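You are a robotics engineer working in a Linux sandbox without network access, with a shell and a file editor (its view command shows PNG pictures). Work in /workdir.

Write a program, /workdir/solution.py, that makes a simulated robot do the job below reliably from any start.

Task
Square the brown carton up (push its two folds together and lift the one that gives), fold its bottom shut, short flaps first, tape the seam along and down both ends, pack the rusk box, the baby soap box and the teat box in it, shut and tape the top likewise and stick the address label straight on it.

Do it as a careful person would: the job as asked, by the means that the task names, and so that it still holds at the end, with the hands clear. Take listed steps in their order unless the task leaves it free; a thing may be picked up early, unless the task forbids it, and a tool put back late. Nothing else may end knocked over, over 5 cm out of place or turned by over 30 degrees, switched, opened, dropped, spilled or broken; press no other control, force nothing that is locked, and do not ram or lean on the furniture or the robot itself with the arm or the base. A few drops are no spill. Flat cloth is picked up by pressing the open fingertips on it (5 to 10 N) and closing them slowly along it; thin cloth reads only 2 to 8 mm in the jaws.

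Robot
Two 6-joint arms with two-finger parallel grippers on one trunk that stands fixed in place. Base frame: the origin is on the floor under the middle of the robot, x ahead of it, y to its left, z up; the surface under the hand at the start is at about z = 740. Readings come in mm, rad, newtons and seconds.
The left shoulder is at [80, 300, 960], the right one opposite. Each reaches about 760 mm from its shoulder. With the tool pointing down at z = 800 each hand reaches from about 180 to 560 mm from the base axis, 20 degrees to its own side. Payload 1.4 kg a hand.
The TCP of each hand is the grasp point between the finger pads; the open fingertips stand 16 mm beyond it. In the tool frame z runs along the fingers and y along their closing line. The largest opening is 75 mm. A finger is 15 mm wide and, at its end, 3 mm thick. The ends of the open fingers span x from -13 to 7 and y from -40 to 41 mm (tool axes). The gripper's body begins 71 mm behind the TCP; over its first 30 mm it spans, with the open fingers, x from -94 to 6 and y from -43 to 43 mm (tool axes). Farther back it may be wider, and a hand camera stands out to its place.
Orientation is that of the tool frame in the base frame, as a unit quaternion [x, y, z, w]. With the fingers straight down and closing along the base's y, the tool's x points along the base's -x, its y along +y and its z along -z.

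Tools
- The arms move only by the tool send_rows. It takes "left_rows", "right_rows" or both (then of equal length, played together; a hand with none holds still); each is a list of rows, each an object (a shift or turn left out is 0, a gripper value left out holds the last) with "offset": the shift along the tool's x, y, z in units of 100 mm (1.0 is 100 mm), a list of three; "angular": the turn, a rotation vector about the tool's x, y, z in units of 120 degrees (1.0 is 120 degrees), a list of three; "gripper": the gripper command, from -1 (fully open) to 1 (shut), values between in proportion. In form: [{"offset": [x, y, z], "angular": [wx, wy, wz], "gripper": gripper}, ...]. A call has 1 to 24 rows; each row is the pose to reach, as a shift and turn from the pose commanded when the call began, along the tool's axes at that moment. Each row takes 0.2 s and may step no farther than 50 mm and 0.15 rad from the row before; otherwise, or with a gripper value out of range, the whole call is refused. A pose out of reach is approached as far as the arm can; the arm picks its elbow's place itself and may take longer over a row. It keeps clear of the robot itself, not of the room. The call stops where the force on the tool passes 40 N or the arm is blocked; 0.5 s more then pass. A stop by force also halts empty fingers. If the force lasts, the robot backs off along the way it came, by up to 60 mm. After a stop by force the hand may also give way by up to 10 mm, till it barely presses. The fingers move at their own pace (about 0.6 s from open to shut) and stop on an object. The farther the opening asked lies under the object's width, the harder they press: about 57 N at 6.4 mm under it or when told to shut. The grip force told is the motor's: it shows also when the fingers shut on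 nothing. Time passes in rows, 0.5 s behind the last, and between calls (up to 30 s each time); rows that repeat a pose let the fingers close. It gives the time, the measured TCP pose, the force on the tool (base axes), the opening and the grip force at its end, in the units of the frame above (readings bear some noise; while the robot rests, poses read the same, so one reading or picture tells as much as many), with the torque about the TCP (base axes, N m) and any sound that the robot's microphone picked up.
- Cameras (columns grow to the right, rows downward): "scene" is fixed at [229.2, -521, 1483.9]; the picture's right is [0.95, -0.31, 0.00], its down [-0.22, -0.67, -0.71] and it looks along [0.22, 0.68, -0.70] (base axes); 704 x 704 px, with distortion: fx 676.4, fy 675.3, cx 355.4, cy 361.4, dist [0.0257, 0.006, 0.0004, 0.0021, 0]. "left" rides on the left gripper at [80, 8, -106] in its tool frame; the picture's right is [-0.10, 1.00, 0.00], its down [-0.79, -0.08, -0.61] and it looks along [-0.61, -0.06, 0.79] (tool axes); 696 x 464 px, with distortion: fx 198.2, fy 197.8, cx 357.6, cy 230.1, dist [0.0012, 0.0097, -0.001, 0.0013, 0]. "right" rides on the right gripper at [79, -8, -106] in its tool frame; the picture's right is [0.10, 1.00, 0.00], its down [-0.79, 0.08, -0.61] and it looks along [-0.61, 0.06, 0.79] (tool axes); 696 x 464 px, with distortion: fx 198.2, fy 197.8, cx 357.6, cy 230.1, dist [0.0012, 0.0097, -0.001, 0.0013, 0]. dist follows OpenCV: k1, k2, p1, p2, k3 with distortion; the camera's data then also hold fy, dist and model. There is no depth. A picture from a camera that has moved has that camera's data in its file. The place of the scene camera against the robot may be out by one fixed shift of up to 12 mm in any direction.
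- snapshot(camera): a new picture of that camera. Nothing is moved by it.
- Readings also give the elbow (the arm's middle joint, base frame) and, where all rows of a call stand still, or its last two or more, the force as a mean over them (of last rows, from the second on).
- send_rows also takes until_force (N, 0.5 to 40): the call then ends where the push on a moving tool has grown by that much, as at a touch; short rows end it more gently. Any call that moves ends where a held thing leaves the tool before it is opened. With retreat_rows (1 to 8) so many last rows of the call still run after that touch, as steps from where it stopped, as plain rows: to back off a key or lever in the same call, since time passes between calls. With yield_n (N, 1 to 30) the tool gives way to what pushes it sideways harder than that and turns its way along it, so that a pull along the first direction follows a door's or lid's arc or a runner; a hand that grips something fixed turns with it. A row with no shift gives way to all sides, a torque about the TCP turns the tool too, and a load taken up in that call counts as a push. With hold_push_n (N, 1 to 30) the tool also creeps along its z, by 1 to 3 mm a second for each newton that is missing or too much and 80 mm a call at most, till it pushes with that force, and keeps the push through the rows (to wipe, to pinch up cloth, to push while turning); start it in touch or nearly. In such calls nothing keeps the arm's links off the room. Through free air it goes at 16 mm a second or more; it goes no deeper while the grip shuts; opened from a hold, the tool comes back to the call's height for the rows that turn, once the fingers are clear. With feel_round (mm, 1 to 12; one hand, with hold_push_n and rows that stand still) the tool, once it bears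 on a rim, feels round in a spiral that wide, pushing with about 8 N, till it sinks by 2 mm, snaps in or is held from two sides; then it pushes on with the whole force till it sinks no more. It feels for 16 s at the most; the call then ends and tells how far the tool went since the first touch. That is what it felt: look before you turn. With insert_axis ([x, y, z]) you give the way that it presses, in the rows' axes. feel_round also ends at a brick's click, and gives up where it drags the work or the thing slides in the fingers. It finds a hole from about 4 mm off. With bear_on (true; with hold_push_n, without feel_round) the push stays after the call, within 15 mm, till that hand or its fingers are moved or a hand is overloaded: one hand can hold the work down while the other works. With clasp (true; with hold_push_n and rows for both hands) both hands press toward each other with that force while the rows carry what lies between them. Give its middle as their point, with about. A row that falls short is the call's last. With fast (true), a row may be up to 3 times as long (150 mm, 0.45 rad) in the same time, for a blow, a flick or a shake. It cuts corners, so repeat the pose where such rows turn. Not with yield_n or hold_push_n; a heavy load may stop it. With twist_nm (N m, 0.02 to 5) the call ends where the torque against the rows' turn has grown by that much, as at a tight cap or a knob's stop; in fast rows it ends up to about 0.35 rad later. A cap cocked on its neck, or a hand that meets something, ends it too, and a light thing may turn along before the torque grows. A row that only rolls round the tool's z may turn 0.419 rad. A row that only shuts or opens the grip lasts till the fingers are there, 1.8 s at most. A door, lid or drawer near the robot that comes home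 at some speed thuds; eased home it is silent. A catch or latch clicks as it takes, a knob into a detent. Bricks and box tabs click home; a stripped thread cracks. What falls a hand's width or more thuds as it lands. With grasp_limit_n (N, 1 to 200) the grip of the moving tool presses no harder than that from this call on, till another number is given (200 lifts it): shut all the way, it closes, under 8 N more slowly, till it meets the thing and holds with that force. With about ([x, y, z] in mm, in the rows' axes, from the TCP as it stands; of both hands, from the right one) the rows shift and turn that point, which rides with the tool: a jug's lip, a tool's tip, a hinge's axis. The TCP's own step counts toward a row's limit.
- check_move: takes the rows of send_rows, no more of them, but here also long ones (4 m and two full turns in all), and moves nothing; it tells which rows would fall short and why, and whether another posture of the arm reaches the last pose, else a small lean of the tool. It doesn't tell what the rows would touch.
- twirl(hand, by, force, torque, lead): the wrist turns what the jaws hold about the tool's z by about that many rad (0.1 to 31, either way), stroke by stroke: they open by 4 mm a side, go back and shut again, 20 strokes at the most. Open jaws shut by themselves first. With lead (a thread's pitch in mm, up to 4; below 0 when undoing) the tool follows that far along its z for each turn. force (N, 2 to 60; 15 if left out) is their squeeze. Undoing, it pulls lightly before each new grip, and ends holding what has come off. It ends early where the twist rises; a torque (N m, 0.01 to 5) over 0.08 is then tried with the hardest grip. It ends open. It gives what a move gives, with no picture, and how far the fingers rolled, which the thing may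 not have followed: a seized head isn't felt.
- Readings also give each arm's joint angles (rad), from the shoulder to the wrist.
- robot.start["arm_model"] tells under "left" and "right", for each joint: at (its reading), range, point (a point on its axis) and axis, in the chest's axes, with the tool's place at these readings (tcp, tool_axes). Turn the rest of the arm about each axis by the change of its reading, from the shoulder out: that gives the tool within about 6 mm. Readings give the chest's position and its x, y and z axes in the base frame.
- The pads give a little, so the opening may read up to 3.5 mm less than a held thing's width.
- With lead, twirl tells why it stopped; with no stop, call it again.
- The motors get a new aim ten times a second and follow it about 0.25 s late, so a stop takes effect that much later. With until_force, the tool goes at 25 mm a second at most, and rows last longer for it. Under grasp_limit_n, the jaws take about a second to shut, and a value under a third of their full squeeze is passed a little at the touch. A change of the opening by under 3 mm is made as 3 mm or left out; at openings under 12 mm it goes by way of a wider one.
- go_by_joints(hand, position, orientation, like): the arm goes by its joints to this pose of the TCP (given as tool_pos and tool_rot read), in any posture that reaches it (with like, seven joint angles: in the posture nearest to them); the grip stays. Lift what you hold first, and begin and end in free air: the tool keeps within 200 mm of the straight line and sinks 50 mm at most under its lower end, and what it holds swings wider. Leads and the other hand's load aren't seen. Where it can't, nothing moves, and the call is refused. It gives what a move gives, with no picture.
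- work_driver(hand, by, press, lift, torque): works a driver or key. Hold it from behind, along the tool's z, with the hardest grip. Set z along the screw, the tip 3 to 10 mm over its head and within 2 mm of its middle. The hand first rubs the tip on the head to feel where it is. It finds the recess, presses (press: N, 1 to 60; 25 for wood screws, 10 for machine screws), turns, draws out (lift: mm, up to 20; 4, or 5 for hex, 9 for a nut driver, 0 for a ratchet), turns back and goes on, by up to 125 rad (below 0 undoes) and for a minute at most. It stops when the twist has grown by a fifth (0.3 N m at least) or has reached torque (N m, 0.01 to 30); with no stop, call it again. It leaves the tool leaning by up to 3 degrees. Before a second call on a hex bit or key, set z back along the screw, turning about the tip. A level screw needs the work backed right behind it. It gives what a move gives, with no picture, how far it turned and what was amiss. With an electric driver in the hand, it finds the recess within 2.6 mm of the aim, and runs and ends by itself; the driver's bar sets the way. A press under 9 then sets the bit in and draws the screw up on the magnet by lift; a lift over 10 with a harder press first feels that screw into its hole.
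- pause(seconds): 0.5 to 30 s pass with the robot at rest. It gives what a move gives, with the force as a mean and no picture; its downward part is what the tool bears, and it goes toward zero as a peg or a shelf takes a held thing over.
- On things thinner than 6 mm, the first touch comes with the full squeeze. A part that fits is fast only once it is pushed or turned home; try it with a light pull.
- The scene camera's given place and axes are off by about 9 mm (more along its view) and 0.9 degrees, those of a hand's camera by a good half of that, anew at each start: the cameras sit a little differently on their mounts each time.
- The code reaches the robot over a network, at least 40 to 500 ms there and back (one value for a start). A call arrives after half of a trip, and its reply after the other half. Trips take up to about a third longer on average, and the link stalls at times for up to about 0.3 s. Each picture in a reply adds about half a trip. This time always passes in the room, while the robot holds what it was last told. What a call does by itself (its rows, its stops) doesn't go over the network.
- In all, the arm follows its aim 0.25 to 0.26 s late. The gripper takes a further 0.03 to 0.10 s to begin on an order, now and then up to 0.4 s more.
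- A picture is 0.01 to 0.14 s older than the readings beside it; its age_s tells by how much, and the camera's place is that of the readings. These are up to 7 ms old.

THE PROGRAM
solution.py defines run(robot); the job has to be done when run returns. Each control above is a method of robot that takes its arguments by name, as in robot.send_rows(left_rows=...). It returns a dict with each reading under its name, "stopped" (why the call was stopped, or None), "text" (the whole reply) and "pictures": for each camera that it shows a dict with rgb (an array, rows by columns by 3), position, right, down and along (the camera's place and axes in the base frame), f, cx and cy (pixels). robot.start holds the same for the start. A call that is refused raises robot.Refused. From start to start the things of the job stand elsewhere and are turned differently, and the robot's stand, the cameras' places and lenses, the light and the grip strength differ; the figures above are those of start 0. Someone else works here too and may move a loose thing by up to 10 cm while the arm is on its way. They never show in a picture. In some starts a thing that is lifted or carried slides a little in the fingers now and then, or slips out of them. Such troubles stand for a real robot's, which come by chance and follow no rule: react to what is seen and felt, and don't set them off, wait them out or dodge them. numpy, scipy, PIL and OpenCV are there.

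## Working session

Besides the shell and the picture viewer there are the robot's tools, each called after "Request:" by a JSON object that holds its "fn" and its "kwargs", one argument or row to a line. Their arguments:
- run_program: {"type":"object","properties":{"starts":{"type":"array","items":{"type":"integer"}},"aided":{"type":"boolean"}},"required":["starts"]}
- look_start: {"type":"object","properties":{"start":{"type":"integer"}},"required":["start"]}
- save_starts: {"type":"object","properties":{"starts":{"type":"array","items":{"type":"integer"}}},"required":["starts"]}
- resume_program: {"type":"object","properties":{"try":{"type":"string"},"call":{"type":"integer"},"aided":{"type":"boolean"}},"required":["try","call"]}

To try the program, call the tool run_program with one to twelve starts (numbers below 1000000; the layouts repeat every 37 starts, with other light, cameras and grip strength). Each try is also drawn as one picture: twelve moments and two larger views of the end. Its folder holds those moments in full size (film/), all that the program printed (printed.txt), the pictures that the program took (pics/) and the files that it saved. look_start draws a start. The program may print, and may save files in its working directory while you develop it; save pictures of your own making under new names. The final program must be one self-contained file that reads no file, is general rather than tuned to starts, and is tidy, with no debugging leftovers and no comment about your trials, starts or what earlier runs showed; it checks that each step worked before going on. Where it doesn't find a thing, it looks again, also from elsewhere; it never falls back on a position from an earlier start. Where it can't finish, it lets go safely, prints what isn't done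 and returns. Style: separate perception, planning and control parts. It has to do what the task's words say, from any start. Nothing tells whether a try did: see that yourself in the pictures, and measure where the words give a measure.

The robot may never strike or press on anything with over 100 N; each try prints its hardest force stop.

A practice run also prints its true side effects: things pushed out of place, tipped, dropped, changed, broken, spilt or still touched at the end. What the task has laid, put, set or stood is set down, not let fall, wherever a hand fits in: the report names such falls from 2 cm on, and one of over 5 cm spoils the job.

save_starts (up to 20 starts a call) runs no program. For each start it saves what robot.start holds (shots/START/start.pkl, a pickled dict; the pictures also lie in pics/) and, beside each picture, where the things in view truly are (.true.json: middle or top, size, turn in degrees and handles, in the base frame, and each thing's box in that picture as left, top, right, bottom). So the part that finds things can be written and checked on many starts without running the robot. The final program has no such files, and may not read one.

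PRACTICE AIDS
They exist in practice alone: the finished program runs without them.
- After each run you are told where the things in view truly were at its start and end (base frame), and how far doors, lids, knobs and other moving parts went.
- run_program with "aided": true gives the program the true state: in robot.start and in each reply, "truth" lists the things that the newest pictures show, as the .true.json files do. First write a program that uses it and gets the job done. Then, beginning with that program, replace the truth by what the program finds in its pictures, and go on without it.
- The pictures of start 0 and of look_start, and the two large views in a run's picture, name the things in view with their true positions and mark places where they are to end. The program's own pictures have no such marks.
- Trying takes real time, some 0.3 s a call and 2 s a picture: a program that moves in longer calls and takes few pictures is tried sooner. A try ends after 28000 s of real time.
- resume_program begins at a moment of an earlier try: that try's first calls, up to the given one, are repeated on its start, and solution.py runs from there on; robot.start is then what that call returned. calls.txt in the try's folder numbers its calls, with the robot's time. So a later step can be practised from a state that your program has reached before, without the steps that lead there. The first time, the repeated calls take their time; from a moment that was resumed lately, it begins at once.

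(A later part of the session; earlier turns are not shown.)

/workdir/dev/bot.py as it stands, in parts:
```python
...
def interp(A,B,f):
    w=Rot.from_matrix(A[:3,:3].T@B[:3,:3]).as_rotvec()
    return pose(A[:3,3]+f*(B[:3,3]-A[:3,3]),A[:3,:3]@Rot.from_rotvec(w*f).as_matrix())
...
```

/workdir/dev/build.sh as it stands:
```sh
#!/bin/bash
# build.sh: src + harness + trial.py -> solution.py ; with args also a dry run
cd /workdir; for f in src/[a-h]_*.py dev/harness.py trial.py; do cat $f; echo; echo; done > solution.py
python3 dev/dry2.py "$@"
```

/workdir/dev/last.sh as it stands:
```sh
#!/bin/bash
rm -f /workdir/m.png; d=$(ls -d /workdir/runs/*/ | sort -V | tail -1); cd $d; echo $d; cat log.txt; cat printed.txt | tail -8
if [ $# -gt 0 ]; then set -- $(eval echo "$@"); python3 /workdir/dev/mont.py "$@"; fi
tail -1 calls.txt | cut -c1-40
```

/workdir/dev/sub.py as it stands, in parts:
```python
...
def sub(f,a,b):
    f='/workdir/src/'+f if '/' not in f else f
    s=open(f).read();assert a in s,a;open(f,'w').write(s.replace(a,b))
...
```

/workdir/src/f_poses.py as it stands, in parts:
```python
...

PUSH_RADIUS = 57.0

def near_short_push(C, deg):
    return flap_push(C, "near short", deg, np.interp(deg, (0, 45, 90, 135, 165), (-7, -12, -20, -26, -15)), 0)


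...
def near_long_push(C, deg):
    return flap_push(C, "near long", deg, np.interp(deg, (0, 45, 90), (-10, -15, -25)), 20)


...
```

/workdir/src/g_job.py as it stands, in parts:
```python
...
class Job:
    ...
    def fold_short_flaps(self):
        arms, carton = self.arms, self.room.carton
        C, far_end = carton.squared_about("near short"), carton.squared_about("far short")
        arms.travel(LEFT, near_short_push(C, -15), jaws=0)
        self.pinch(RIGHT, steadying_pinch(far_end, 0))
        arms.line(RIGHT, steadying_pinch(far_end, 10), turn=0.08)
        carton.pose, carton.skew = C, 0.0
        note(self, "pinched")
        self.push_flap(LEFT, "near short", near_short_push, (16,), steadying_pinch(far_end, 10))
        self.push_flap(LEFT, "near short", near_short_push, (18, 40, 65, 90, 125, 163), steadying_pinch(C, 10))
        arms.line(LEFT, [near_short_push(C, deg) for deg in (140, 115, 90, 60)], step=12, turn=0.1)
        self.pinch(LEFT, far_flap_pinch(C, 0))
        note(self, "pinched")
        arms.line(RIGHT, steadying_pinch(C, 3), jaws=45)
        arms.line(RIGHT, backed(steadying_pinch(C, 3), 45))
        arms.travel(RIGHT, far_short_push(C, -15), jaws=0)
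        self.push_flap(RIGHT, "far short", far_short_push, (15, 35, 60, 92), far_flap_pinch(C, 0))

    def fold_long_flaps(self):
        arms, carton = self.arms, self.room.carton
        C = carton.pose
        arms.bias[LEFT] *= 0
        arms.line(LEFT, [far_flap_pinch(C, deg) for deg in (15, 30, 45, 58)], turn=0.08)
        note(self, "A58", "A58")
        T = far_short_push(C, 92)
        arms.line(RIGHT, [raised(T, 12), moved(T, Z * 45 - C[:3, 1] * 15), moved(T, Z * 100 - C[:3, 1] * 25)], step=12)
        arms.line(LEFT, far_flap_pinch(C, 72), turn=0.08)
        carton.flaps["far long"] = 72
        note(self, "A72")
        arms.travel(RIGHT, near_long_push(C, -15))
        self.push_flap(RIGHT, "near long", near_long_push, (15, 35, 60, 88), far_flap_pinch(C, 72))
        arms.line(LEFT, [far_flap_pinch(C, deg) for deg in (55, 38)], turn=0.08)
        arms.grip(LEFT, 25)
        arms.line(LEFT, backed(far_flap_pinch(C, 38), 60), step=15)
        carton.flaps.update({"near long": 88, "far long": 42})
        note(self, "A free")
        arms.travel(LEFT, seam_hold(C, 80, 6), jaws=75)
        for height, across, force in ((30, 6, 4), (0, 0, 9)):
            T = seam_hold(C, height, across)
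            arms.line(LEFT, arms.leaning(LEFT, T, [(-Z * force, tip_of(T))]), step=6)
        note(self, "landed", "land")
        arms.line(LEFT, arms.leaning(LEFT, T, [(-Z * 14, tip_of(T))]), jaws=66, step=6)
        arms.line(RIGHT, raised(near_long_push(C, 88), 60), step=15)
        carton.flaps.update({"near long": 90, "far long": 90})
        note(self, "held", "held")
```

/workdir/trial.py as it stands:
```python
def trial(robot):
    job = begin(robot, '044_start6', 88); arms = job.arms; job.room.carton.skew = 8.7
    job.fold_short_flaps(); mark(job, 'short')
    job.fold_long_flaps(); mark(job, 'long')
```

```bash
cd /workdir; cat dev/steps.py; sed -n 1,184p dev/bot.py; cat dev/vis.py dev/mont.py dev/dry2.py dev/dry.py
```

```text
from bot import *
W=(435,-45);PSI=138
CAP=np.array([6,6,5,2.2,2.2,1.0])/KQ
def Cat(x,y,psi,z=866.5): return pose((x,y,z),rot(Z,psi-180))
def truthC(b,C):
    if DRY: return C
    b.state_quiet() if False else None
    b.truth={k:v for k,v in b.truth.items() if 'wall' not in k and k!='brown carton'};b.snap('scene');T=b.truth
    if not ('left wall' in T and 'right wall' in T): b.snap('left');b.snap('right');T=b.truth
    a,c=[np.array(T[k]['centre']) for k in ('left wall','right wall')];d=unit((c-a)*[1,1,0])
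    if d@C[:3,0]<0: d=-d
    return pose(((a+c)/2)*[1,1,0]+Z*C[2,3],frame(Z,d))
def servo(b,goals,loads=None,step=6,turn=.06,gain=.8,grip={},**k):
    """one call to the goals (hand -> true pose or list); joint bias integrates the error"""
    if not hasattr(b,'bias'): b.bias={h:np.zeros(6) for h in HANDS}
    cmd={}
    for h,Ts in goals.items():
        Ts=Ts if isinstance(Ts,list) else [Ts];out=[]
        for T in Ts:
            q=ik(h,T)[0]
            if margin(h,T)[0]<0: raise RuntimeError(f'out of reach servo {h} {margin(h,T)}')
            ff=sum(jac(h,q,np.asarray(p,float))[:3].T@np.asarray(F,float)/1000 for F,p in loads[h])/KQ if loads and h in loads else 0
            out.append(fk(h,q+np.clip(ff+b.bias[h],-CAP,CAP))[0])
        cmd[h]=out
    r=b.track(cmd,step=step,turn=turn,grip=grip,**k);b.err={}
    for h,Ts in goals.items():
        T=Ts[-1] if isinstance(Ts,list) else Ts;b.err[h]=tipof(b.read[h])-tipof(T)
        if not DRY: b.bias[h]=np.clip(b.bias[h]+gain*(ik(h,T)[0]-ik(h,b.read[h])[0]),-CAP,CAP)
    return r
def unbias(b,*hs):
    for h in hs or HANDS:
        if hasattr(b,'bias'): b.bias[h]=np.zeros(6)
def force(b,h):
    q=ik(h,b.read[h])[0];J=jac(h,q,tipof(b.read[h]))[:3].T/1000;tau=(ik(h,b.cmd[h])[0]-q)*KQ;w=1/np.array([1,1,1,.15,.15,.15])
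    return np.linalg.lstsq(J*w[:,None],tau*w,rcond=None)[0]
def slog(b,tag='',snap=None,cam='scene'):
    if snap: b.snap(cam,snap)
    T={t['name'].replace('brown carton ',''):t for t in (b.last.get('truth') or [])}
    ab=lambda k:''.join(w[0] for w in k.split()[:2]);c=T.get('brown carton');i=lambda v:str(np.round(v).astype(int).tolist()).replace(' ','')
    print(f'[{b.t:.0f}] {tag}',*[f"{h[0].upper()}e{i(e)}F{i(force(b,h))}" for h,e in getattr(b,'err',{}).items()],*[f"{ab(k)}={T[k]['now']:.0f}" for k in sorted(T) if 'flap' in k or k=='left wall'],(f"{i(c['centre'])} y{c['yaw']:.0f} t{c['tilt']}" if c else ''),*[l for l in b.last['text'].split('\n') if l.startswith('heard')])
def near_pinch(C,deg=0,off=0):
    return flap_pinch(C,-Y,1,deg,40,off,-1,50)
def carry(b,C,C2,deg=0):
    h='left';P=near_pinch(C,deg);swing(b,{h:[up(back(P,110),70),up(P,50)]},grip={h:50});b.go(h,P,step=12);b.grip(h,0);clog(b,'pinched')
    P2=near_pinch(C2,deg);b.go(h,[up(P,6),up(P2,6),P2],step=10,turn=.06);b.grip(h,50);b.go(h,up(P2,50),step=15);clog(b,'carried')
def aimed(p,tilt,az,roll=0):
    d=rot(Z,az)@X;z=-Z*np.cos(np.radians(tilt))+d*np.sin(np.radians(tilt));return tip(p,rot(z,roll)@frame(z,-d))
def back(T,d): return T@pose((0,0,-d))
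def flap(C,side,a): return C@flap_frame(np.eye(4),side,1,a)
def psi_of(C): return np.degrees(np.arctan2(-C[1,0],-C[0,0]))
def near_short(C,a,r=50): return ramp(C,-X,a,np.interp(a,(0,45,90,135,165),(-10,-20,-28,-26,-15)),r,off=6)
def far_short(C,a,r=50): return aimed(app(flap(C,X,a),(-10,r,3+5*np.clip(1-a/60,0,1))),28,psi_of(C)-82,15)
def near_long(C,a,r=52): return ramp(C,-Y,a,np.interp(a,(0,45,90),(-10,-20,-25)),r,off=30)
def far_long(C,a): return flap_pinch(C,Y,1,a,-58,86,1,58)
def push(C,side,a,T,M):
    return [(-flap(C,side,max(a,30))[:3,2]*M/52*np.interp(a,(-20,10,90,160),(0,.6,1,1.2)),tipof(T))]
def fold_short(b,C,snaps=()):
    G=lambda a:{'left':near_short(C,a),'right':far_short(C,a)}
    swing(b,{h:[up(T,40),T] for h,T in G(-40).items()},grip={h:0 for h in HANDS});unbias(b)
    for a in (-20,-5,12,30,50,70,92):
        g=G(a);servo(b,g,{'left':push(C,-X,a,g['left'],210),'right':push(C,X,a,g['right'],210)},gain=.7);slog(b,a,f'a{a}' if a in snaps else None)
    for a in (115,140,163):
        T=near_short(C,a,55);servo(b,{'left':T},{'left':push(C,-X,a,T,210)},gain=.7);slog(b,a,f'a{a}' if a in snaps else None)
    unbias(b,'left');b.go('left',[near_short(C,a,55) for a in (140,115,90,60)]+[up(near_short(C,0,70),30)],step=10,turn=.1);slog(b,'short','short')
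def fold_long(b,C,snaps=()):
    P=far_long(C,0);swing(b,{'left':[up(back(P,70),20),back(P,55)]},grip={'left':45});b.go('left',P,step=12);b.grip('left',0);slog(b,'pinched')
    b.go('left',[far_long(C,a) for a in (15,30,45,58)],turn=.08);slog(b,'A58','A58')
    T=far_short(C,92);unbias(b,'right');b.go('right',[up(T,12),up(T,45)-pose(C[:3,1]*15)+np.eye(4),up(T,100)-pose(C[:3,1]*25)+np.eye(4)],step=12)
    b.go('left',far_long(C,72),turn=.08);slog(b,'A72')
    swing(b,{'right':[up(near_long(C,-40),45),near_long(C,-40)]})
    for a in (-20,-5,12,30,50,70,88):
        T=near_long(C,a);servo(b,{'right':T},{'right':push(C,-Y,a,T,320)},gain=.7);slog(b,a,f'b{a}' if a in snaps else None)
    b.go('left',[far_long(C,a) for a in (55,38)],turn=.08);b.grip('left',25);b.go('left',back(far_long(C,38),60),step=15);slog(b,'A free')
    swing(b,{'left':hold(C,60,6,70)},grip={'left':75});b.go('left',[hold(C,60,6,30,4),hold(C,60,0,0,9)],step=6);slog(b,'landed','land')
    unbias(b);T=near_long(C,88);b.go('left',hold(C,60,0,0,14),grip=66,step=6);b.go('right',up(T,60),step=15);slog(b,'held','held')
import numpy as np, pickle, cv2, os, json
from kin import *
from world import *
import sys
DRY=os.getcwd().startswith('/tmp/dry')
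np.set_printoptions(precision=1,suppress=True,linewidth=200)
HANDS=('left','right')
def down(yaw=0): return rot(Z,yaw)@np.diag([-1.,1,-1])
def interp(A,B,f):
    w=Rot.from_matrix(A[:3,:3].T@B[:3,:3]).as_rotvec()
    return pose(A[:3,3]+f*(B[:3,3]-A[:3,3]),A[:3,:3]@Rot.from_rotvec(w*f).as_matrix())
def gap(A,B): return np.linalg.norm(A[:3,3]-B[:3,3]),np.linalg.norm(Rot.from_matrix(A[:3,:3].T@B[:3,:3]).as_rotvec())
class Bot:
    def __init__(s,robot):
        s.r=robot;s.cmds=[];s.cmd={};s.read={};s.truth={};s.n=0;s.log=[];s.F={};s.W={};s.q={};s.Tq={};s.G={}
        s.obst=room6();s.held={h:None for h in HANDS}
        s.take(robot.start)
        for h in HANDS:
            if h not in s.read: s.take(robot.pause(seconds=0.5))
            s.cmd[h]=s.read[h].copy()
    def take(s,r):
        s.last=r
        for h in HANDS:
            if h+'_tool_pos' in r:
                s.read[h]=pose(r[h+'_tool_pos'],Rot.from_quat(r[h+'_tool_rot']).as_matrix())
                s.F[h]=np.array(r.get(h+'_mean force',r[h+'_contact_force']));s.W[h]=r[h+'_width'];s.q[h]=np.delete(r[h+'_joint angles'],2);s.Tq[h]=np.array(r[h+'_wrist_torque']);s.G[h]=r[h+'_grip_force']
        if 't' in r: s.t=r['t']
        for t in r.get('truth') or []: s.truth[t['name'].replace('brown carton ','')]=t
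        return r
    def rows(s,h,Ts,grip=None):
        out=[];I=inv(s.cmd[h])
        for T in Ts:
            D=I@T
            d=dict(offset=(D[:3,3]/100).tolist(),angular=(Rot.from_matrix(D[:3,:3]).as_rotvec()/np.radians(120)).tolist())
            if grip is not None: d['gripper']=float(np.clip(1-2*grip/75,-1,1))
            out.append(d)
        return out
    def note(s):
        s.cmds.append((s.t,{h:T.copy() for h,T in s.cmd.items()}));pickle.dump(s.cmds,open('cmds.pkl','wb'))
    def play(s,paths,grip={},**k):
        n=max(len(p) for p in paths.values())
        paths={h:list(p)+[p[-1]]*(n-len(p)) for h,p in paths.items()}
        for h,p in paths.items():
            m=[margin(h,T) for T in p];i=int(np.argmin([a[0] for a in m]))
            if m[i][0]<0: raise RuntimeError(f'out of reach {h} {i} {m[i]} {p[i][:3,3]} {np.degrees(ik(h,p[i])[0])}')
        if DRY:
            worst={}
            for i in range(n):
                B={h:arm_balls(h,paths[h][i] if h in paths else s.cmd[h],max(s.W[h] if i<3 else 0,grip.get(h,s.W[h])),s.held[h]) for h in HANDS}
                d={'arms':apart(B['left'],B['right'])-15}
                for h in paths: d.update({h[0]+':'+k:v for k,v in nearest(B[h],s.obst).items()})
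                for kk,v in d.items(): worst[kk]=min(worst.get(kk,99),v)
            w={k:round(v) for k,v in worst.items() if v<10};m=min(margin(h,T)[0] for h,p in paths.items() for T in p)
            if w or m<.05:
                f=sys._getframe()
                while not f.f_code.co_filename.endswith('solution.py'): f=f.f_back
                sys.stdout.write(f'line {f.f_lineno} m{m:.2f} {w}\n')
        for i in range(0,n,24):
            r=s.take(s.r.send_rows(**{h+'_rows':s.rows(h,p[i:i+24],grip.get(h)) for h,p in paths.items()},**k))
            if r['stopped']:
                print('STOP',r['stopped'])
                for h in paths: s.cmd[h]=s.read[h].copy()
                s.note();return r
            for h,p in paths.items(): s.cmd[h]=p[i:i+24][-1].copy()
            s.log.append({h:(s.cmd[h].copy(),s.read[h].copy(),s.q[h],s.F[h],s.Tq[h]) for h in paths});pickle.dump(s.log,open('data.pkl','wb'));s.note()
        return r
    def track(s,goals,step=30,turn=0.12,grip={},**k):
        """goals: hand -> list of waypoints (equal length)"""
        goals={h:(g if isinstance(g,list) else [g]) for h,g in goals.items()}
        paths={h:[] for h in goals};prev={h:s.cmd[h] for h in goals}
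        for j in range(max(len(g) for g in goals.values())):
            nx={h:g[min(j,len(g)-1)] for h,g in goals.items()}
            n=max(1,int(np.ceil(max(max(gap(prev[h],nx[h])[0]/step,gap(prev[h],nx[h])[1]/turn) for h in goals))))
            for h in goals: paths[h]+=[interp(prev[h],nx[h],(i+1)/n) for i in range(n)]
            prev=nx
        return s.play(paths,grip,**k)
    def go(s,h,T,grip=None,**k): return s.track({h:T},grip={} if grip is None else {h:grip},**k)
    def shift(s,h,d,**k):
        T=s.cmd[h].copy();T[:3,3]+=d;return s.go(h,T,**k)
    def joints(s,h,T):
        r=s.take(s.r.go_by_joints(hand=h,position=T[:3,3].tolist(),orientation=Rot.from_matrix(T[:3,:3]).as_quat().tolist()));s.cmd[h]=T.copy();s.note();return r
    def grip(s,h,w,**k): return s.play({h:[s.cmd[h]]},{h:w},**k)
    def pause(s,t=0.5): return s.take(s.r.pause(seconds=t))
    def snap(s,c,name=None):
        r=s.take(s.r.snapshot(camera=c));p=r['pictures'][c]
        if name:
            p=dict(p,read=dict(s.read),W=dict(s.W),truth=r.get('truth'))
            pickle.dump(p,open(name+'.pkl','wb'));cv2.imwrite(name+'.png',p['rgb'][:,:,::-1])
        return p
    def show(s,tag='',hands=HANDS):
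        print(f'[{s.t:.1f}] {tag}',*[f"| {h[0].upper()} {s.read[h][:3,3]} err {s.read[h][:3,3]-s.cmd[h][:3,3]} {np.degrees(gap(s.read[h],s.cmd[h])[1]):.1f}d F {s.F[h]} w {s.W[h]}" for h in hands])
    def state(s,tag='',name=None,cam='scene'):
        s.truth={k:v for k,v in s.truth.items() if 'flap' not in k and 'wall' not in k}
        s.snap(cam,name);T=s.truth
        ab=lambda k:''.join(w[0] for w in k.split()[:2])
        print(f'[{s.t:.1f}] {tag}',*[f"{ab(k)}={T[k]['now']:.0f}" for k in sorted(T) if 'now' in T[k] and ('flap' in k or 'wall' in k)],*[f"{k}:{T[k]['centre']} y{T[k]['yaw']} t{T[k]['tilt']}" for k in ('brown carton','blue tape gun') if k in T])
def tip(p,R): return pose(np.array(p,float)-16*R[:,2],R)
import builtins
def logto(name='log.txt'):
    f=open(name,'w');p=builtins.print
    builtins.print=lambda *a,**k:(p(*a,file=f),f.flush())
def tipof(T): return T[:3,3]+16*T[:3,2]
def brief(b,tag='',hands=HANDS,keys=('wall',)):
    T={t['name'].replace('brown carton ',''):t for t in (b.last.get('truth') or [])}
    ab=lambda k:''.join(w[0] for w in k.split()[:2])
    c=T.get('brown carton')
    print(f'[{b.t:.0f}] {tag}',*[f"| {h[0].upper()} tip{tipof(b.read[h])} e{tipof(b.read[h])-tipof(b.cmd[h])} F{b.F[h]}" for h in hands],'|',*[f"{ab(k)}={T[k]['now']:.1f}" for k in sorted(T) if any(w in k for w in keys)],(f"{c['centre']} y{c['yaw']} t{c['tilt']}" if c else ''))
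def restore(b,run):
    for e in pickle.load(open(f'/workdir/runs/{run}/cmds.pkl','rb')):
        if e[0]<=b.t+0.05: b.cmd={h:T.copy() for h,T in e[1].items()};b.cmds.append(e)
KQ=np.array([300,300,300,14,14.5,12.])
def lean(h,T,loads):
    """command for true pose T while the tool exerts forces [(F,point)]"""
    q,_=ik(h,T);tau=sum(jac(h,q,np.asarray(p,float))[:3].T@np.asarray(F,float)/1000 for F,p in loads)
    return fk(h,q+tau/KQ)[0]
def wrist(b,h): return (ik(h,b.cmd[h])[0]-b.q[h])*KQ
ROLLER=np.array([141,-47,0.]);GRIP=pose((-34,-17,-7),down(180));GCOM=np.array([30,0,0.])
def gunat(c,beta,u):
    u=unit(u);t=np.cross(Z,u);B=np.radians(beta)
    R=frame(-u,-Z*np.cos(B)+t*np.sin(B));return pose(np.array(c,float)-R@ROLLER,R)
def guncmd(c,beta,u,F=(0,0,0)):
    G=gunat(c,beta,u);return lean('right',G@GRIP,[(3.8*Z,app(G,GCOM)),(F,c)])
def gunlog(b,tag=''):
    G=b.read['right']@inv(GRIP);t=b.truth.get('blue tape gun')
    print(f'[{b.t:.0f}] {tag} roller',app(G,ROLLER),'nose',G[:3,0]*57.3,'axis',G[:3,2]*57.3,'F',b.F['right'],'tq',np.round(wrist(b,'right')[3:]*10,1),'true-read',np.array(t['centre'])-G[:3,3],np.array(t['handles'][0])-app(G,(-93.7,-16.9,0)),[l for l in b.last['text'].split('\n') if not l.startswith(('left','right','chest','t:'))])
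def put(p,R,at=(0,0,16)): return pose(np.array(p,float)-R@np.array(at,float),R)
def clog(b,tag='',snap=None,cam='scene'):
    if snap: b.snap(cam,snap)
    T={t['name'].replace('brown carton ',''):t for t in (b.last.get('truth') or [])}
    ab=lambda k:''.join(w[0] for w in k.split()[:2])
    c=T.get('brown carton')
    print(f'[{b.t:.0f}] {tag}',*[f"{h[0].upper()}e{np.round(tipof(b.read[h])-tipof(b.cmd[h])).astype(int)}" for h in HANDS],*[f"{ab(k)}={T[k]['now']:.0f}" for k in sorted(T) if 'flap' in k or k=='left wall'],(f"{[int(v) for v in c['centre']]} y{c['yaw']:.0f} t{c['tilt']}" if c else ''))
def swing(b,goals,step=35,turn=0.13,grip={},**k):
    goals={h:(g if isinstance(g,list) else [g]) for h,g in goals.items()}
    paths={h:[] for h in goals};prev={h:ik(h,b.cmd[h])[0] for h in goals}
    for j in range(max(len(g) for g in goals.values())):
        nx={h:ik(h,g[min(j,len(g)-1)])[0] for h,g in goals.items()};n=1
        for h,g in goals.items():
            if margin(h,g[min(j,len(g)-1)])[0]<0: raise RuntimeError(f'out of reach goal {h} {j} {margin(h,g[min(j,len(g)-1)])}')
            P=[fk(h,prev[h]+(nx[h]-prev[h])*f)[0] for f in np.linspace(0,1,11)]
            n=max(n,int(np.ceil(10*max(max(gap(a,c)[0]/step,gap(a,c)[1]/turn) for a,c in zip(P,P[1:])))))
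        for h in goals: paths[h]+=[fk(h,prev[h]+(nx[h]-prev[h])*(i+1)/n)[0] for i in range(n)]
        prev=nx
    return b.play(paths,grip,**k)
def flap_pinch(C,side,end,deg,a=0,off=0,s=1,d=50):
    """tool in the flap's plane; a = in-plane tilt toward flap x, off = along hinge"""
    F=C@flap_frame(np.eye(4),side,end,deg);A=np.radians(a)
    z=-Y*np.cos(A)+X*np.sin(A)
    return F@tip((off,d,0),frame(z,s*np.cross(Z,z)))
def upside(x,y,yaw=-90): return pose((x,y,866.5),rot(Z,yaw)@rot(X,180))
def ramp(C,side,deg,lam,r=None,P=(-22,-12),off=0,yaw=0,press=0,fw=0):
    """finger's tapered edge on the flap's free edge (r None) or tip on its face at r; lam = lean inward"""
    F=C@flap_frame(np.eye(4),side,1,deg);n=C[:3,:3]@np.array(side,float);L=np.radians(lam)
    R=rot(F[:3,1]*0+n,fw)@rot(Z,yaw)@frame(-Z*np.cos(L)+n*np.sin(L),n)
    if r is None: return put(app(F,(off,76,1.75))-Z*press,R,(P[0],0,P[1]))
    return put(app(F,(off,r,1.75))-Z*press,R,(np.interp(deg-lam,(80,130),(-6,6)),0,16))
def standing(b,up=1):
    """frame at the tube's middle, x toward the right short wall, z up; from truth"""
    T=b.truth;c=T['brown carton'];lw=T['left wall']['now'];d=rot(Z,c['yaw'])@X
    w=rot(Z,c['yaw']+(lw if up>0 else 180-lw))@X
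    s=1 if d[1]<0 else -1
    return pose(np.array(c['centre'])+76.75*w*s+.5*Z,rot(Z,c['yaw']+(0 if s>0 else 180))),lw
def longpush(C,h,side,deg,r=60,tilt=55,fw=10,off=0,out=0,M=340):
    F=C@flap_frame(np.eye(4),side,1,deg);s=SIDE[h];Rc=C[:3,:3]
    o=-s*Rc[:,0];z=-Z*np.cos(np.radians(tilt))-o*np.sin(np.radians(tilt));R=rot(Rc[:,0],fw)@frame(z,o)
    p=app(F,(0,r,3.3+out))+off*o;T=put(p,R,(-3,0,16))
    return lean(h,T,[(-F[:3,2]*M/r*np.clip(deg/15,0,1)*(out<=0),p)])
def gunpose(b):
    t=b.truth['blue tape gun'];return pose(t['centre'],rot(Z,t['yaw']))
def up(T,d): return pose([0,0,d])@T
def fetch_gun(b):
    swing(b,{'right':pose((380,-430,920),down(0))},grip={'right':50});b.snap('right')
    G=gunpose(b);A=pose((-72,-17,-7),down(0))
    b.go('right',up(G@A,60));b.go('right',G@A,step=10);b.grip('right',0)
    G2=pose((400,-440,769),rot(Z,-95))
    b.go('right',[up(G@A,30),up(G2@A,30)],step=15,turn=.1);b.go('right',G2@A,step=5)
    b.grip('right',50);b.shift('right',[0,0,90]);b.snap('right')
    G=G2 if DRY else gunpose(b);B=GRIP
    swing(b,{'right':up(G@B,90)});b.go('right',G@B,step=10);b.grip('right',0)
    b.go('right',up(G@B,200),step=15)
def hold(C,y,x=0,z=0,F=0,tilt=40,fw=0):
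    """left fingertips on the seam, y along the carton toward the left"""
    Rc=C[:3,:3];o=-Rc[:,0];R=rot(Rc[:,0],fw)@frame(-Z*np.cos(np.radians(tilt))-o*np.sin(np.radians(tilt)),o)
    p=app(C,(-y,x,50.5+3.5+z));return lean('left',put(p,R,(7,0,16)),[(-F*Z,p)])
import numpy as np, cv2, pickle
from kin import *
def load(p): return pickle.load(open(p,'rb'))
def campose(p):
    R=np.column_stack([p['right'],p['down'],p['along']]);u,_,vt=np.linalg.svd(R);return pose(p['position'],u@vt)
def Kof(p): return np.array([[p['f'],0,p['cx']],[0,p.get('fy',p['f']),p['cy']],[0,0,1.]])
def project(p,P,C=None):
    C=campose(p) if C is None else C
    c=app(inv(C),P);z=np.maximum(c[...,2],1e-3);x=c[...,0]/z;y=c[...,1]/z;k1,k2,p1,p2,k3=p['dist'];r=x*x+y*y
    g=1+k1*r+k2*r*r+k3*r**3
    return np.stack([p['f']*(x*g+2*p1*x*y+p2*(r+2*x*x))+p['cx'],p['fy']*(y*g+p1*(r+2*y*y)+2*p2*x*y)+p['cy']],-1)
def rays(p,uv,C=None):
    C=campose(p) if C is None else C
    n=cv2.undistortPointsIter(np.asarray(uv,float).reshape(-1,1,2),Kof(p),np.array(p['dist']),None,None,(3,50,1e-9)).reshape(-1,2)
    d=np.c_[n,np.ones(len(n))]@C[:3,:3].T;return d/np.linalg.norm(d,axis=1)[:,None]
def onplane(p,uv,z,C=None):
    C=campose(p) if C is None else C
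    d=rays(p,uv,C);return C[:3,3]+d*((z-C[2,3])/d[:,2])[:,None]
def ortho(p,T,xr,yr,res=0.5,C=None,grid=None):
    xs=np.arange(xr[0],xr[1],res);ys=np.arange(yr[1],yr[0],-res);gx,gy=np.meshgrid(xs,ys)
    uv=project(p,app(T,np.stack([gx,gy,0*gx],-1)),C).astype(np.float32)
    im=cv2.remap(p['rgb'],uv[...,0],uv[...,1],cv2.INTER_CUBIC)
    if grid:
        for x in np.arange(np.ceil(xr[0]/grid)*grid,xr[1],grid):
            u=int((x-xr[0])/res);cv2.putText(im,f'{x:.0f}',(u+2,12),0,0.4,(255,255,0))
            for y in np.arange(np.ceil(yr[0]/grid)*grid,yr[1],grid):
                v=int((yr[1]-y)/res);cv2.drawMarker(im,(u,v),(0,255,0),0,5);cv2.putText(im,f'{y:.0f}',(2,v-2),0,0.4,(255,255,0))
    return im
def save(name,im): cv2.imwrite(name,np.ascontiguousarray(im[:,:,::-1]))
import sys
from PIL import Image
def mont(paths,out='/workdir/m.png',cols=2,scale=1.0,crop=None):
    ims=[Image.open(p).convert('RGB') for p in paths if __import__("os").path.exists(p)]
    if crop: ims=[im.crop(crop) for im in ims]
    ims=[im.resize((int(im.width*scale),int(im.height*scale)),Image.LANCZOS) for im in ims]
    if not ims: return
    w=max(i.width for i in ims);h=max(i.height for i in ims)
    rows=(len(ims)+cols-1)//cols
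    W=Image.new('RGB',(w*cols,h*rows))
    for i,im in enumerate(ims): W.paste(im,((i%cols)*w,(i//cols)*h))
    W.save(out)
if __name__=='__main__':
    import argparse
    a=argparse.ArgumentParser();a.add_argument('p',nargs='+');a.add_argument('-c',type=int,default=2);a.add_argument('-s',type=float,default=1);a.add_argument('-o',default='/workdir/m.png');a.add_argument('-k',default=None)
    a=a.parse_args();mont(a.p,a.o,a.c,a.s,tuple(map(int,a.k.split(','))) if a.k else None)
"""dry run of solution.py with ideal kinematics; prints warnings (-v: whole log)"""
import sys,os,pickle,runpy,json,re,time; sys.path.insert(0,'/workdir/dev')
from dry import *
m=re.search(r"^[^#\n]*begin\(robot, *'(\w+_start(\d+))', *(\d+)",open('/workdir/trial.py').read(),re.M)
start=int(m.group(2)) if m else int(os.environ.get('S',6))
os.makedirs('/tmp/dry',exist_ok=True);os.chdir('/tmp/dry');f=Fake(start=start%37)
if m: f.t=float([l.split()[1] for l in open(f'/workdir/runs/{m.group(1)}/calls.txt') if l.split()[0]==m.group(3)][0]);f.start=f.reply()
t0=time.time();runpy.run_path('/workdir/solution.py')['run'](f)
for l in open('log.txt'):
    if '-v' in sys.argv or not l.startswith('['): print(l.rstrip())
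print('dry t',round(f.t),'cpu',round(time.time()-t0,1))
"""dry run: kinematics only. usage: dry.py [run call]"""
import sys,os,pickle,runpy,copy; sys.path.insert(0,'/workdir/dev')
import numpy as np
from kin import *
class Refused(Exception): pass
class Fake:
    Refused=Refused
    def __init__(s,run=None,call=None,start=6):
        s.base=pickle.load(open(f'/workdir/shots/{start}/start.pkl','rb'));s.t=0.0
        s.T={h:pose(s.base[h+'_tool_pos'],Rot.from_quat(s.base[h+'_tool_rot']).as_matrix()) for h in SIDE};s.W={h:75. for h in SIDE}
        import json
        s.truth=json.load(open(f'/workdir/shots/{start}/pics/000_scene.true.json'))['things']+[{'name': 'blue tape gun', 'centre': [414.0, -451.0, 769.0], 'size': [307.0, 125.0, 58.0], 'yaw': -6.0, 'tilt': 0, 'foot_top_z': [740.0, 798.0], 'handles': [[319.0, -458.0, 769.0]]}]
        if run:
            s.t=float([l.split()[1] for l in open(f'/workdir/runs/{run}/calls.txt') if l.split()[0]==str(call)][0])
            for e in pickle.load(open(f'/workdir/runs/{run}/cmds.pkl','rb')):
                if e[0]<=s.t+.05: s.T={h:T.copy() for h,T in e[1].items()}
        s.start=s.reply();s.low=9
    def reply(s):
        r=dict(s.base,t=s.t,stopped=None,truth=s.truth,text='')
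        for h in SIDE:
            r[h+'_tool_pos']=s.T[h][:3,3].tolist();r[h+'_tool_rot']=Rot.from_matrix(s.T[h][:3,:3]).as_quat().tolist();r[h+'_joint angles']=np.insert(ik(h,s.T[h])[0],2,0).tolist();r[h+'_width']=s.W[h]
        return r
    def send_rows(s,left_rows=None,right_rows=None,**k):
        for h,rows in (('left',left_rows),('right',right_rows)):
            if rows:
                T0=s.T[h]
                for r in rows:
                    s.T[h]=T0@pose(np.array(r.get('offset',[0,0,0]))*100,Rot.from_rotvec(np.array(r.get('angular',[0,0,0]))*np.radians(120)).as_matrix())
                    s.low=min(s.low,margin(h,s.T[h])[0])
                    if 'gripper' in r: s.W[h]=(1-r['gripper'])*37.5
        s.t+=0.2*len(left_rows or right_rows)+.8;return s.reply()
    def go_by_joints(s,hand,position,orientation,**k):
        s.T[hand]=pose(position,Rot.from_quat(orientation).as_matrix());s.t+=3;return s.reply()
    def pause(s,seconds): s.t+=seconds;return s.reply()
    def snapshot(s,camera): s.t+=.4;return s.reply()
if __name__=='__main__':
    os.makedirs('/tmp/dry',exist_ok=True);os.chdir('/tmp/dry');P=print
    import builtins,traceback
    f=Fake(*sys.argv[1:3])
    try: runpy.run_path('/workdir/solution.py')['run'](f);P('dry ok t',round(f.t),'lowest margin',round(f.low,3))
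    except Exception: builtins.print=P;P(''.join([l for l in traceback.format_exc().splitlines(True) if 'solution.py' in l or 'Error' in l]))
```

```bash
cd /workdir; ls runs/049*/film; python3 dev/mont.py runs/049*/near_short.png runs/049*/film/$(ls runs/049*/film | tail -1) -c 2 -s 1
```

```text
00_150s.png
01_150s.png
02_150s.png
03_150s.png
04_159s.png
05_159s.png
06_165s.png
07_165s.png
08_175s.png
09_175s.png
10_175s.png
11_175s.png
```

View /workdir/m.png

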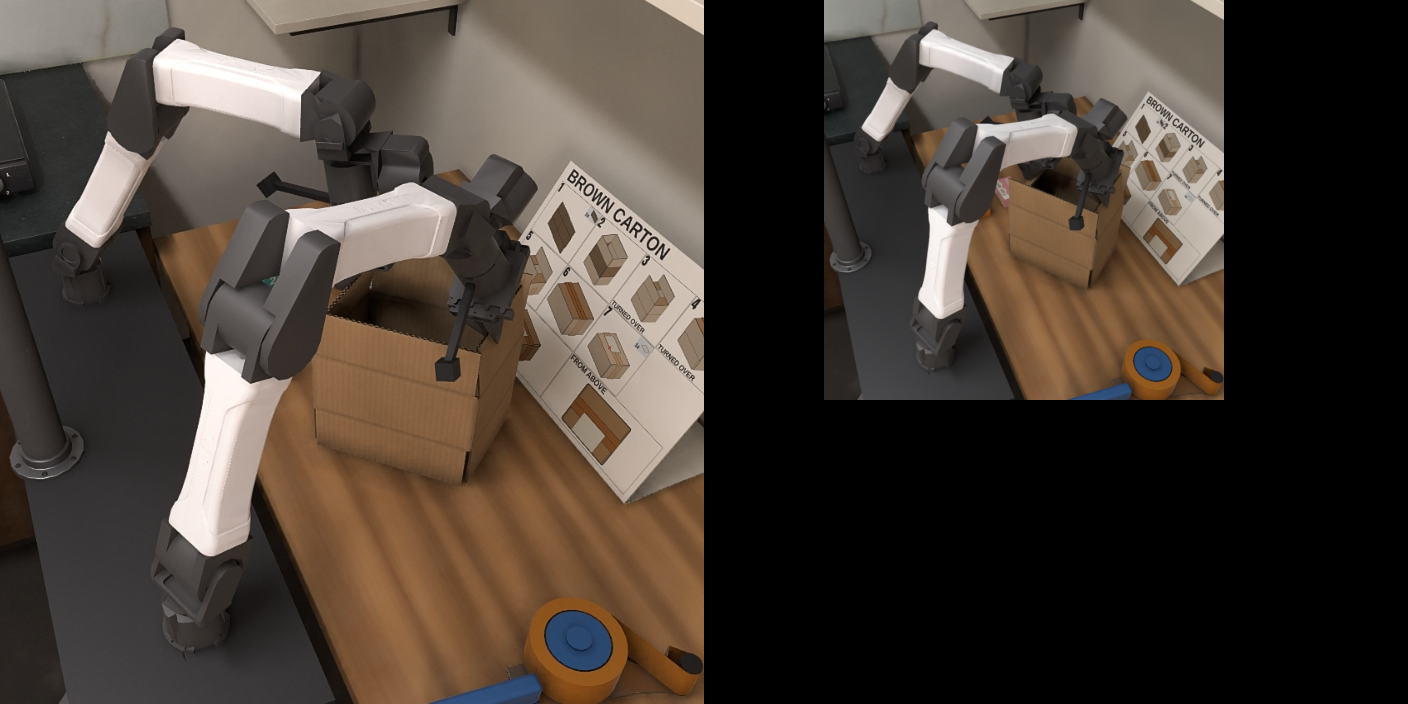

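```bash
cd /workdir; cat dev/sub.py; python3 - <<'E'
import sys; sys.path.insert(0,'dev')
from sub import *
sub('f_poses','np.interp(deg, (0, 45, 90, 135, 165), (-7, -12, -20, -26, -15))','np.interp(deg, (0, 30, 60, 90, 135, 165), (-15, -35, -40, -32, -26, -15))')
sub('f_poses','np.interp(deg, (0, 45, 90), (-10, -15, -25))','np.interp(deg, (0, 30, 60, 90), (-15, -35, -40, -30))')
sub('f_poses','PUSH_RADIUS = 57.0','PUSH_RADIUS = 60.0')
sub('g_job','(18, 40, 65, 90, 125, 163)','(18, 32, 46, 60, 75, 92, 125, 163)')
sub('g_job','far_short_push, (15, 35, 60, 92)','far_short_push, (15, 30, 44, 58, 74, 92)')
sub('g_job','near_long_push, (15, 35, 60, 88)','near_long_push, (15, 30, 44, 58, 73, 88)')
E
dev/build.sh
```

```text
import re
def sub(f,a,b):
    f='/workdir/src/'+f if '/' not in f else f
    s=open(f).read();assert a in s,a;open(f,'w').write(s.replace(a,b))
def redef(f,name,text):
    """replace a def (top level or method) by text"""
    f='/workdir/src/'+f if '/' not in f else f
    s=open(f).read();m=re.search(r'^( *)def '+name+r'\(.*?(?=^\1(?:def |class |[A-Z#@])|^\S|\Z)',s,re.S|re.M) if False else None
    L=s.split('\n');i=next(k for k,l in enumerate(L) if re.match(r' *def '+name+r'\(',l));ind=len(L[i])-len(L[i].lstrip())
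    j=next((k for k in range(i+1,len(L)) if L[k].strip() and len(L[k])-len(L[k].lstrip())<=ind),len(L))
    while not L[j-1].strip(): j-=1
    open(f,'w').write('\n'.join(L[:i]+text.strip('\n').split('\n')+L[j:]))
def add(f,text):
    f='/workdir/src/'+f;s=open(f).read().rstrip('\n');open(f,'w').write(s+'\n'+text.rstrip('\n')+'\n')
  ! fold_short_flaps:606 m0.82 {'r:far short': 0}
  ! push_flap:595 m0.21 {'l:near short': -2, 'r:far short': 7}
  ! push_flap:595 m0.18 {'l:near short': -2, 'r:far short': 8}
  ! push_flap:595 m0.18 {'l:near short': 2, 'r:far short': 5}
  ! push_flap:595 m0.19 {'l:near short': -1, 'r:far short': 4}
  ! push_flap:595 m0.27 {'l:near short': -2, 'r:far short': 1}
  ! push_flap:595 m0.40 {'l:near short': 2, 'r:far short': 3}
  ! push_flap:595 m0.43 {'l:carton': -6, 'l:near short': -2, 'r:far short': -1}
  ! push_flap:595 m0.57 {'l:carton': -5, 'l:near short': 1, 'r:far short': 1}
  ! push_flap:595 m0.62 {'l:carton': -34, 'l:near short': -2, 'r:far short': -2}
  ! push_flap:595 m0.83 {'l:carton': -37, 'l:near short': -1, 'r:far short': -1}
  ! push_flap:595 m0.71 {'l:carton': -40, 'l:near short': -17, 'r:far short': -2}
  ! push_flap:595 m0.73 {'l:carton': -33, 'l:near short': -16, 'r:far short': 2}
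  ! fold_short_flaps:611 m0.37 {'l:carton': -42, 'l:near short': -2}
  ! fold_short_flaps:614 m0.85 {'r:far short': -2}
  ! push_flap:595 m0.51 {'r:far short': -2, 'l:far long': -2}
  ! push_flap:595 m0.52 {'r:far short': 2, 'l:far long': -2}
  ! push_flap:595 m0.55 {'r:far short': 7, 'l:far long': -2}
  ! push_flap:595 m0.61 {'l:far long': -2}
  ! push_flap:595 m0.68 {'r:carton': -6, 'r:far short': 0, 'l:far long': -2}
  ! push_flap:595 m0.68 {'r:carton': -5, 'r:far short': 0, 'l:far long': -2}
== short: call 122 t 209
  ! fold_long_flaps:623 m0.37 {'l:far long': -2}
  ! fold_long_flaps:626 m0.45 {'r:carton': 1, 'r:far short': 3}
  ! push_flap:595 m0.16 {'r:near long': -1, 'l:far long': -2}
  ! push_flap:595 m0.16 {'r:near long': 0, 'l:far long': -1}
  ! push_flap:595 m0.16 {'r:near long': -1, 'l:far long': -1}
  ! push_flap:595 m0.16 {'r:near long': 8, 'l:far long': -2}
  ! push_flap:595 m0.16 {'l:far long': -1}
  ! push_flap:595 m0.16 {'r:carton': -3, 'r:near long': 3, 'l:far long': -2}
  ! push_flap:595 m0.16 {'r:carton': -2, 'r:near long': 6, 'l:far long': -2}
  ! fold_long_flaps:632 m0.26 {'l:far long': -1}
  ! fold_long_flaps:637 m0.47 {'l:far long': 8}
  ! fold_long_flaps:640 m0.86 {'l:far long': -1, 'l:other arm': 6}
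  ! fold_long_flaps:640 m1.01 {'l:carton': -15, 'l:near short': -1, 'l:near long': -1, 'l:far long': -2, 'l:other arm': 6}
  ! fold_long_flaps:642 m1.03 {'l:carton': -20, 'l:near short': -1, 'l:near long': -1, 'l:far long': -2}
== long: call 145 t 250
dry t 250 cpu 0.9Traceback (most recent call last):
  File "<stdin>", line 3, in <module>
  File "/workdir/dev/sub.py", line 4, in sub
    s=open(f).read();assert a in s,a;open(f,'w').write(s.replace(a,b))
      ~~~~^^^
FileNotFoundError: [Errno 2] No such file or directory: '/workdir/src/f_poses'
```

```bash
cd /workdir; sed -i "s#f='/workdir/src/'+f if '/' not in f else f#f=path(f)#; s#f='/workdir/src/'+f;#f=path(f);#" dev/sub.py; cat >> dev/sub.py <<'E'
def path(f):
    import glob
    return f if '/' in f else glob.glob('/workdir/src/'+f[0]+'_*.py')[0]
E
python3 - <<'E'
import sys; sys.path.insert(0,'/workdir/dev')
from sub import *
sub('f','np.interp(deg, (0, 45, 90, 135, 165), (-7, -12, -20, -26, -15))','np.interp(deg, (0, 30, 60, 90, 135, 165), (-15, -35, -40, -32, -26, -15))')
sub('f','np.interp(deg, (0, 45, 90), (-10, -15, -25))','np.interp(deg, (0, 30, 60, 90), (-15, -35, -40, -30))')
sub('f','PUSH_RADIUS = 57.0','PUSH_RADIUS = 60.0')
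sub('g','(18, 40, 65, 90, 125, 163)','(18, 32, 46, 60, 75, 92, 125, 163)')
sub('g','far_short_push, (15, 35, 60, 92)','far_short_push, (15, 30, 44, 58, 74, 92)')
sub('g','near_long_push, (15, 35, 60, 88)','near_long_push, (15, 30, 44, 58, 73, 88)')
sub('/workdir/dev/dry2.py',"""for l in open('log.txt'):
    if '-v' in sys.argv or not l.startswith('['): print(l.rstrip())""","""seen={}
for l in open('log.txt'):
    if l.startswith('  !'):
        _,where,m,w=l.split(None,3);d=seen.setdefault(where,{'m':9});d['m']=min(d['m'],float(m[1:]))
        for k,v in eval(w).items():
            if '-a' in sys.argv or not re.search('short|long|carton',k): d[k]=min(d.get(k,99),v)
    elif '-v' in sys.argv or not l.startswith('['): print(l.rstrip())
for k,d in seen.items():
    if len(d)>1 or d['m']<.08: print('!',k,d)""")
E
dev/build.sh
```

```text
== short: call 127 t 213
== long: call 154 t 257
! fold_long_flaps:640 {'m': 0.86, 'l:other arm': 2}
dry t 257 cpu 0.9
```

Request:
{"fn": "resume_program", "kwargs": {
  "try": "044_start6",
  "call": 88,
  "aided": true
}}

```text
start 6: the program ran to its end; ended at 179 s after 16 calls; force stops 1, the hardest at 47 N; side effects: carton back is still touched; carton right bottom is still touched; carton left bottom is still touched; carton back bottom is still touched; picture: runs/050_start6/film.png
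truly, at the start (base frame, mm): brown carton middle [386.0, -45.0, 742.0], turned -90.0 degrees; rusk box middle [286.0, 178.0, 760.0], turned -86.0 degrees; brown carton inside top [341.0, -45.0, 818.0], turned -90.0 degrees; baby soap box middle [391.0, 177.0, 756.0], turned -88.0 degrees; teat box middle [388.0, 361.0, 760.0], turned -171.0 degrees; address label middle [520.0, 190.0, 815.0], turned -90.0 degrees; brown carton left bottom flap middle [301.0, -10.0, 748.0], turned to 0.0 degrees (shut 90.0, open 0.0); brown carton front bottom flap middle [297.0, -45.0, 742.0], turned to 0.0 degrees (shut 90.0, open 0.0); brown carton left wall middle [386.0, -10.0, 748.0], turned to 2.0 degrees (shut 90.0, open 0.0); brown carton back bottom flap middle [297.0, -195.0, 751.0], turned to 0.0 degrees (shut 90.0, open 0.0); brown carton back wall middle [386.0, -195.0, 751.0], turned to 178.0 degrees (shut 90.0, open 0.0); brown carton left top flap middle [471.0, -10.0, 748.0], turned to 0.0 degrees (shut 90.0, open 0.0); brown carton right bottom flap middle [301.0, -230.0, 744.0], turned to -0.0 degrees (shut 90.0, open 0.0); brown carton front top flap middle [475.0, -45.0, 742.0], turned to 0.0 degrees (shut 90.0, open 0.0); brown carton right wall middle [386.0, -230.0, 744.0], turned to 2.0 degrees (shut 90.0, open 0.0); label feeder middle [546.0, 190.0, 777.0], turned -90.0 degrees
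truly, at the end (base frame, mm): brown carton middle [342.0, -145.0, 866.0], turned -29.0 degrees; rusk box middle [286.0, 178.0, 760.0], turned -86.0 degrees; brown carton inside top [379.0, -78.0, 911.0], turned -29.0 degrees; baby soap box middle [391.0, 177.0, 756.0], turned -88.0 degrees; teat box middle [388.0, 361.0, 760.0], turned -171.0 degrees; address label middle [520.0, 190.0, 815.0], turned -90.0 degrees; brown carton right bottom flap middle [497.0, -149.0, 951.0], turned to 10.6 degrees (shut 90.0, open 0.0); brown carton back bottom flap middle [475.0, -39.0, 950.0], turned to -29.9 degrees (shut 90.0, open 0.0); brown carton left bottom flap middle [315.0, -58.0, 948.0], turned to 23.8 degrees (shut 90.0, open 0.0); brown carton back wall middle [466.0, -55.0, 866.0], turned to 115.8 degrees (shut 90.0, open 0.0); brown carton right wall middle [501.0, -155.0, 866.0], turned to 64.2 degrees (shut 90.0, open 0.0); brown carton left wall middle [306.0, -45.0, 866.0], turned to 64.2 degrees (shut 90.0, open 0.0); brown carton front bottom flap middle [339.0, -150.0, 955.0], turned to -8.9 degrees (shut 90.0, open 0.0); brown carton back top flap middle [466.0, -54.0, 778.0], turned to -1.5 degrees (shut 90.0, open 0.0); brown carton left top flap middle [306.0, -45.0, 781.0], turned to -0.7 degrees (shut 90.0, open 0.0); brown carton right top flap middle [501.0, -155.0, 781.0], turned to -0.0 degrees (shut 90.0, open 0.0)
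truly, parts that move: brown carton left bottom flap turns from 90 (shut) to 0 (open) degrees: 0 at the start, 0 to 23.8 on the way, 23.8 at the end; brown carton front bottom flap turns from 90 (shut) to 0 (open) degrees: 0 at the start, -8.9 to 0 on the way, -8.9 at the end; brown carton left wall turns from 90 (shut) to 0 (open) degrees: 2 at the start, 2 to 81.4 on the way, 64.2 at the end; brown carton back bottom flap turns from 90 (shut) to 0 (open) degrees: 0 at the start, -29.9 to 0 on the way, -29.9 at the end; brown carton back wall turns from 90 (shut) to 0 (open) degrees: 178 at the start, 98.6 to 178 on the way, 115.8 at the end; brown carton left top flap turns from 90 (shut) to 0 (open) degrees: 0 at the start, -0.7 to 1.1 on the way, -0.7 at the end; brown carton right bottom flap turns from 90 (shut) to 0 (open) degrees: -0 at the start, -0.7 to 10.7 on the way, 10.6 at the end; brown carton front top flap turns from 90 (shut) to 0 (open) degrees: 0 at the start, 0 to 7.2 on the way, 6.5 at the end
```

```bash
cd /workdir; dev/last.sh near_short.png far_short.png A58.png near_long.png land.png held.png -c 3 -s 1 -k 280,130,620,480
```

```text
/workdir/runs/050_start6/
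[161] pinched w0.0 w2.6 bb=-15 lw=81 rb=9 d[-1,19,0] 7.7deg t90
[164] near short 16 miss 3 Le[-8,8,-2]F[2,-3,-3] Re[5,-3,4]F[0,2,-2] bb=-15 lb=12 lw=80 rb=10 d[-1,18,0] 8.7deg t90
[168] near short 18 miss 7 Le[-8,6,-4]F[1,-1,1] Re[16,3,10]F[-3,0,-2] bb=-15 ft=4 lb=12 lw=80 rb=10 d[5,-7,2] 7.7deg t88
[169] near short 32 miss 3 Le[-6,6,-3]F[2,-3,-2] Re[17,1,11]F[-3,1,-3] bb=-15 ft=5 lb=10 lw=70 rb=10 d[10,-35,0] 19.7deg t89
[171] near short 46 miss 2 Le[-2,3,1]F[2,-3,-4] Re[16,1,11]F[-2,1,-3] bb=-16 ft=7 lb=5 lw=67 rb=11 d[13,-40,0] 20.7deg t90
[172] near short 60 miss 3 Le[3,1,5]F[2,-4,-7] Re[16,1,11]F[-2,1,-4] bb=-24 ft=7 lb=7 lw=66 rb=11 d[14,-41,0] 21.7deg t90
[174] near short 75 miss 3 Le[6,-1,9]F[2,-3,-9] Re[15,1,11]F[-1,1,-4] bb=-29 ft=6 lb=11 lw=66 rb=10 d[15,-42,0] 22.7deg t90
[177] near short 92 miss 9 Le[16,-16,19]F[1,0,-12] Re[14,1,11]F[0,1,-6] bb=-30 fb=-9 ft=6 lb=24 lw=65 rb=11 d[15,-44,0] 22.7deg t90
Traceback (most recent call last):
  File "solution.py", line 750, in run
  File "solution.py", line 756, in trial
  File "solution.py", line 610, in fold_short_flaps
  File "solution.py", line 595, in push_flap
  File "solution.py", line 440, in servo
  File "solution.py", line 401, in lines
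  File "solution.py", line 390, in play
<run_path>.Trouble: stopped in row 7 (left hand): the force on the tool passed its limit at 47 N (the readings are from after the stop); the commanded pose is now the measured one

104 179.3 s send_rows
```

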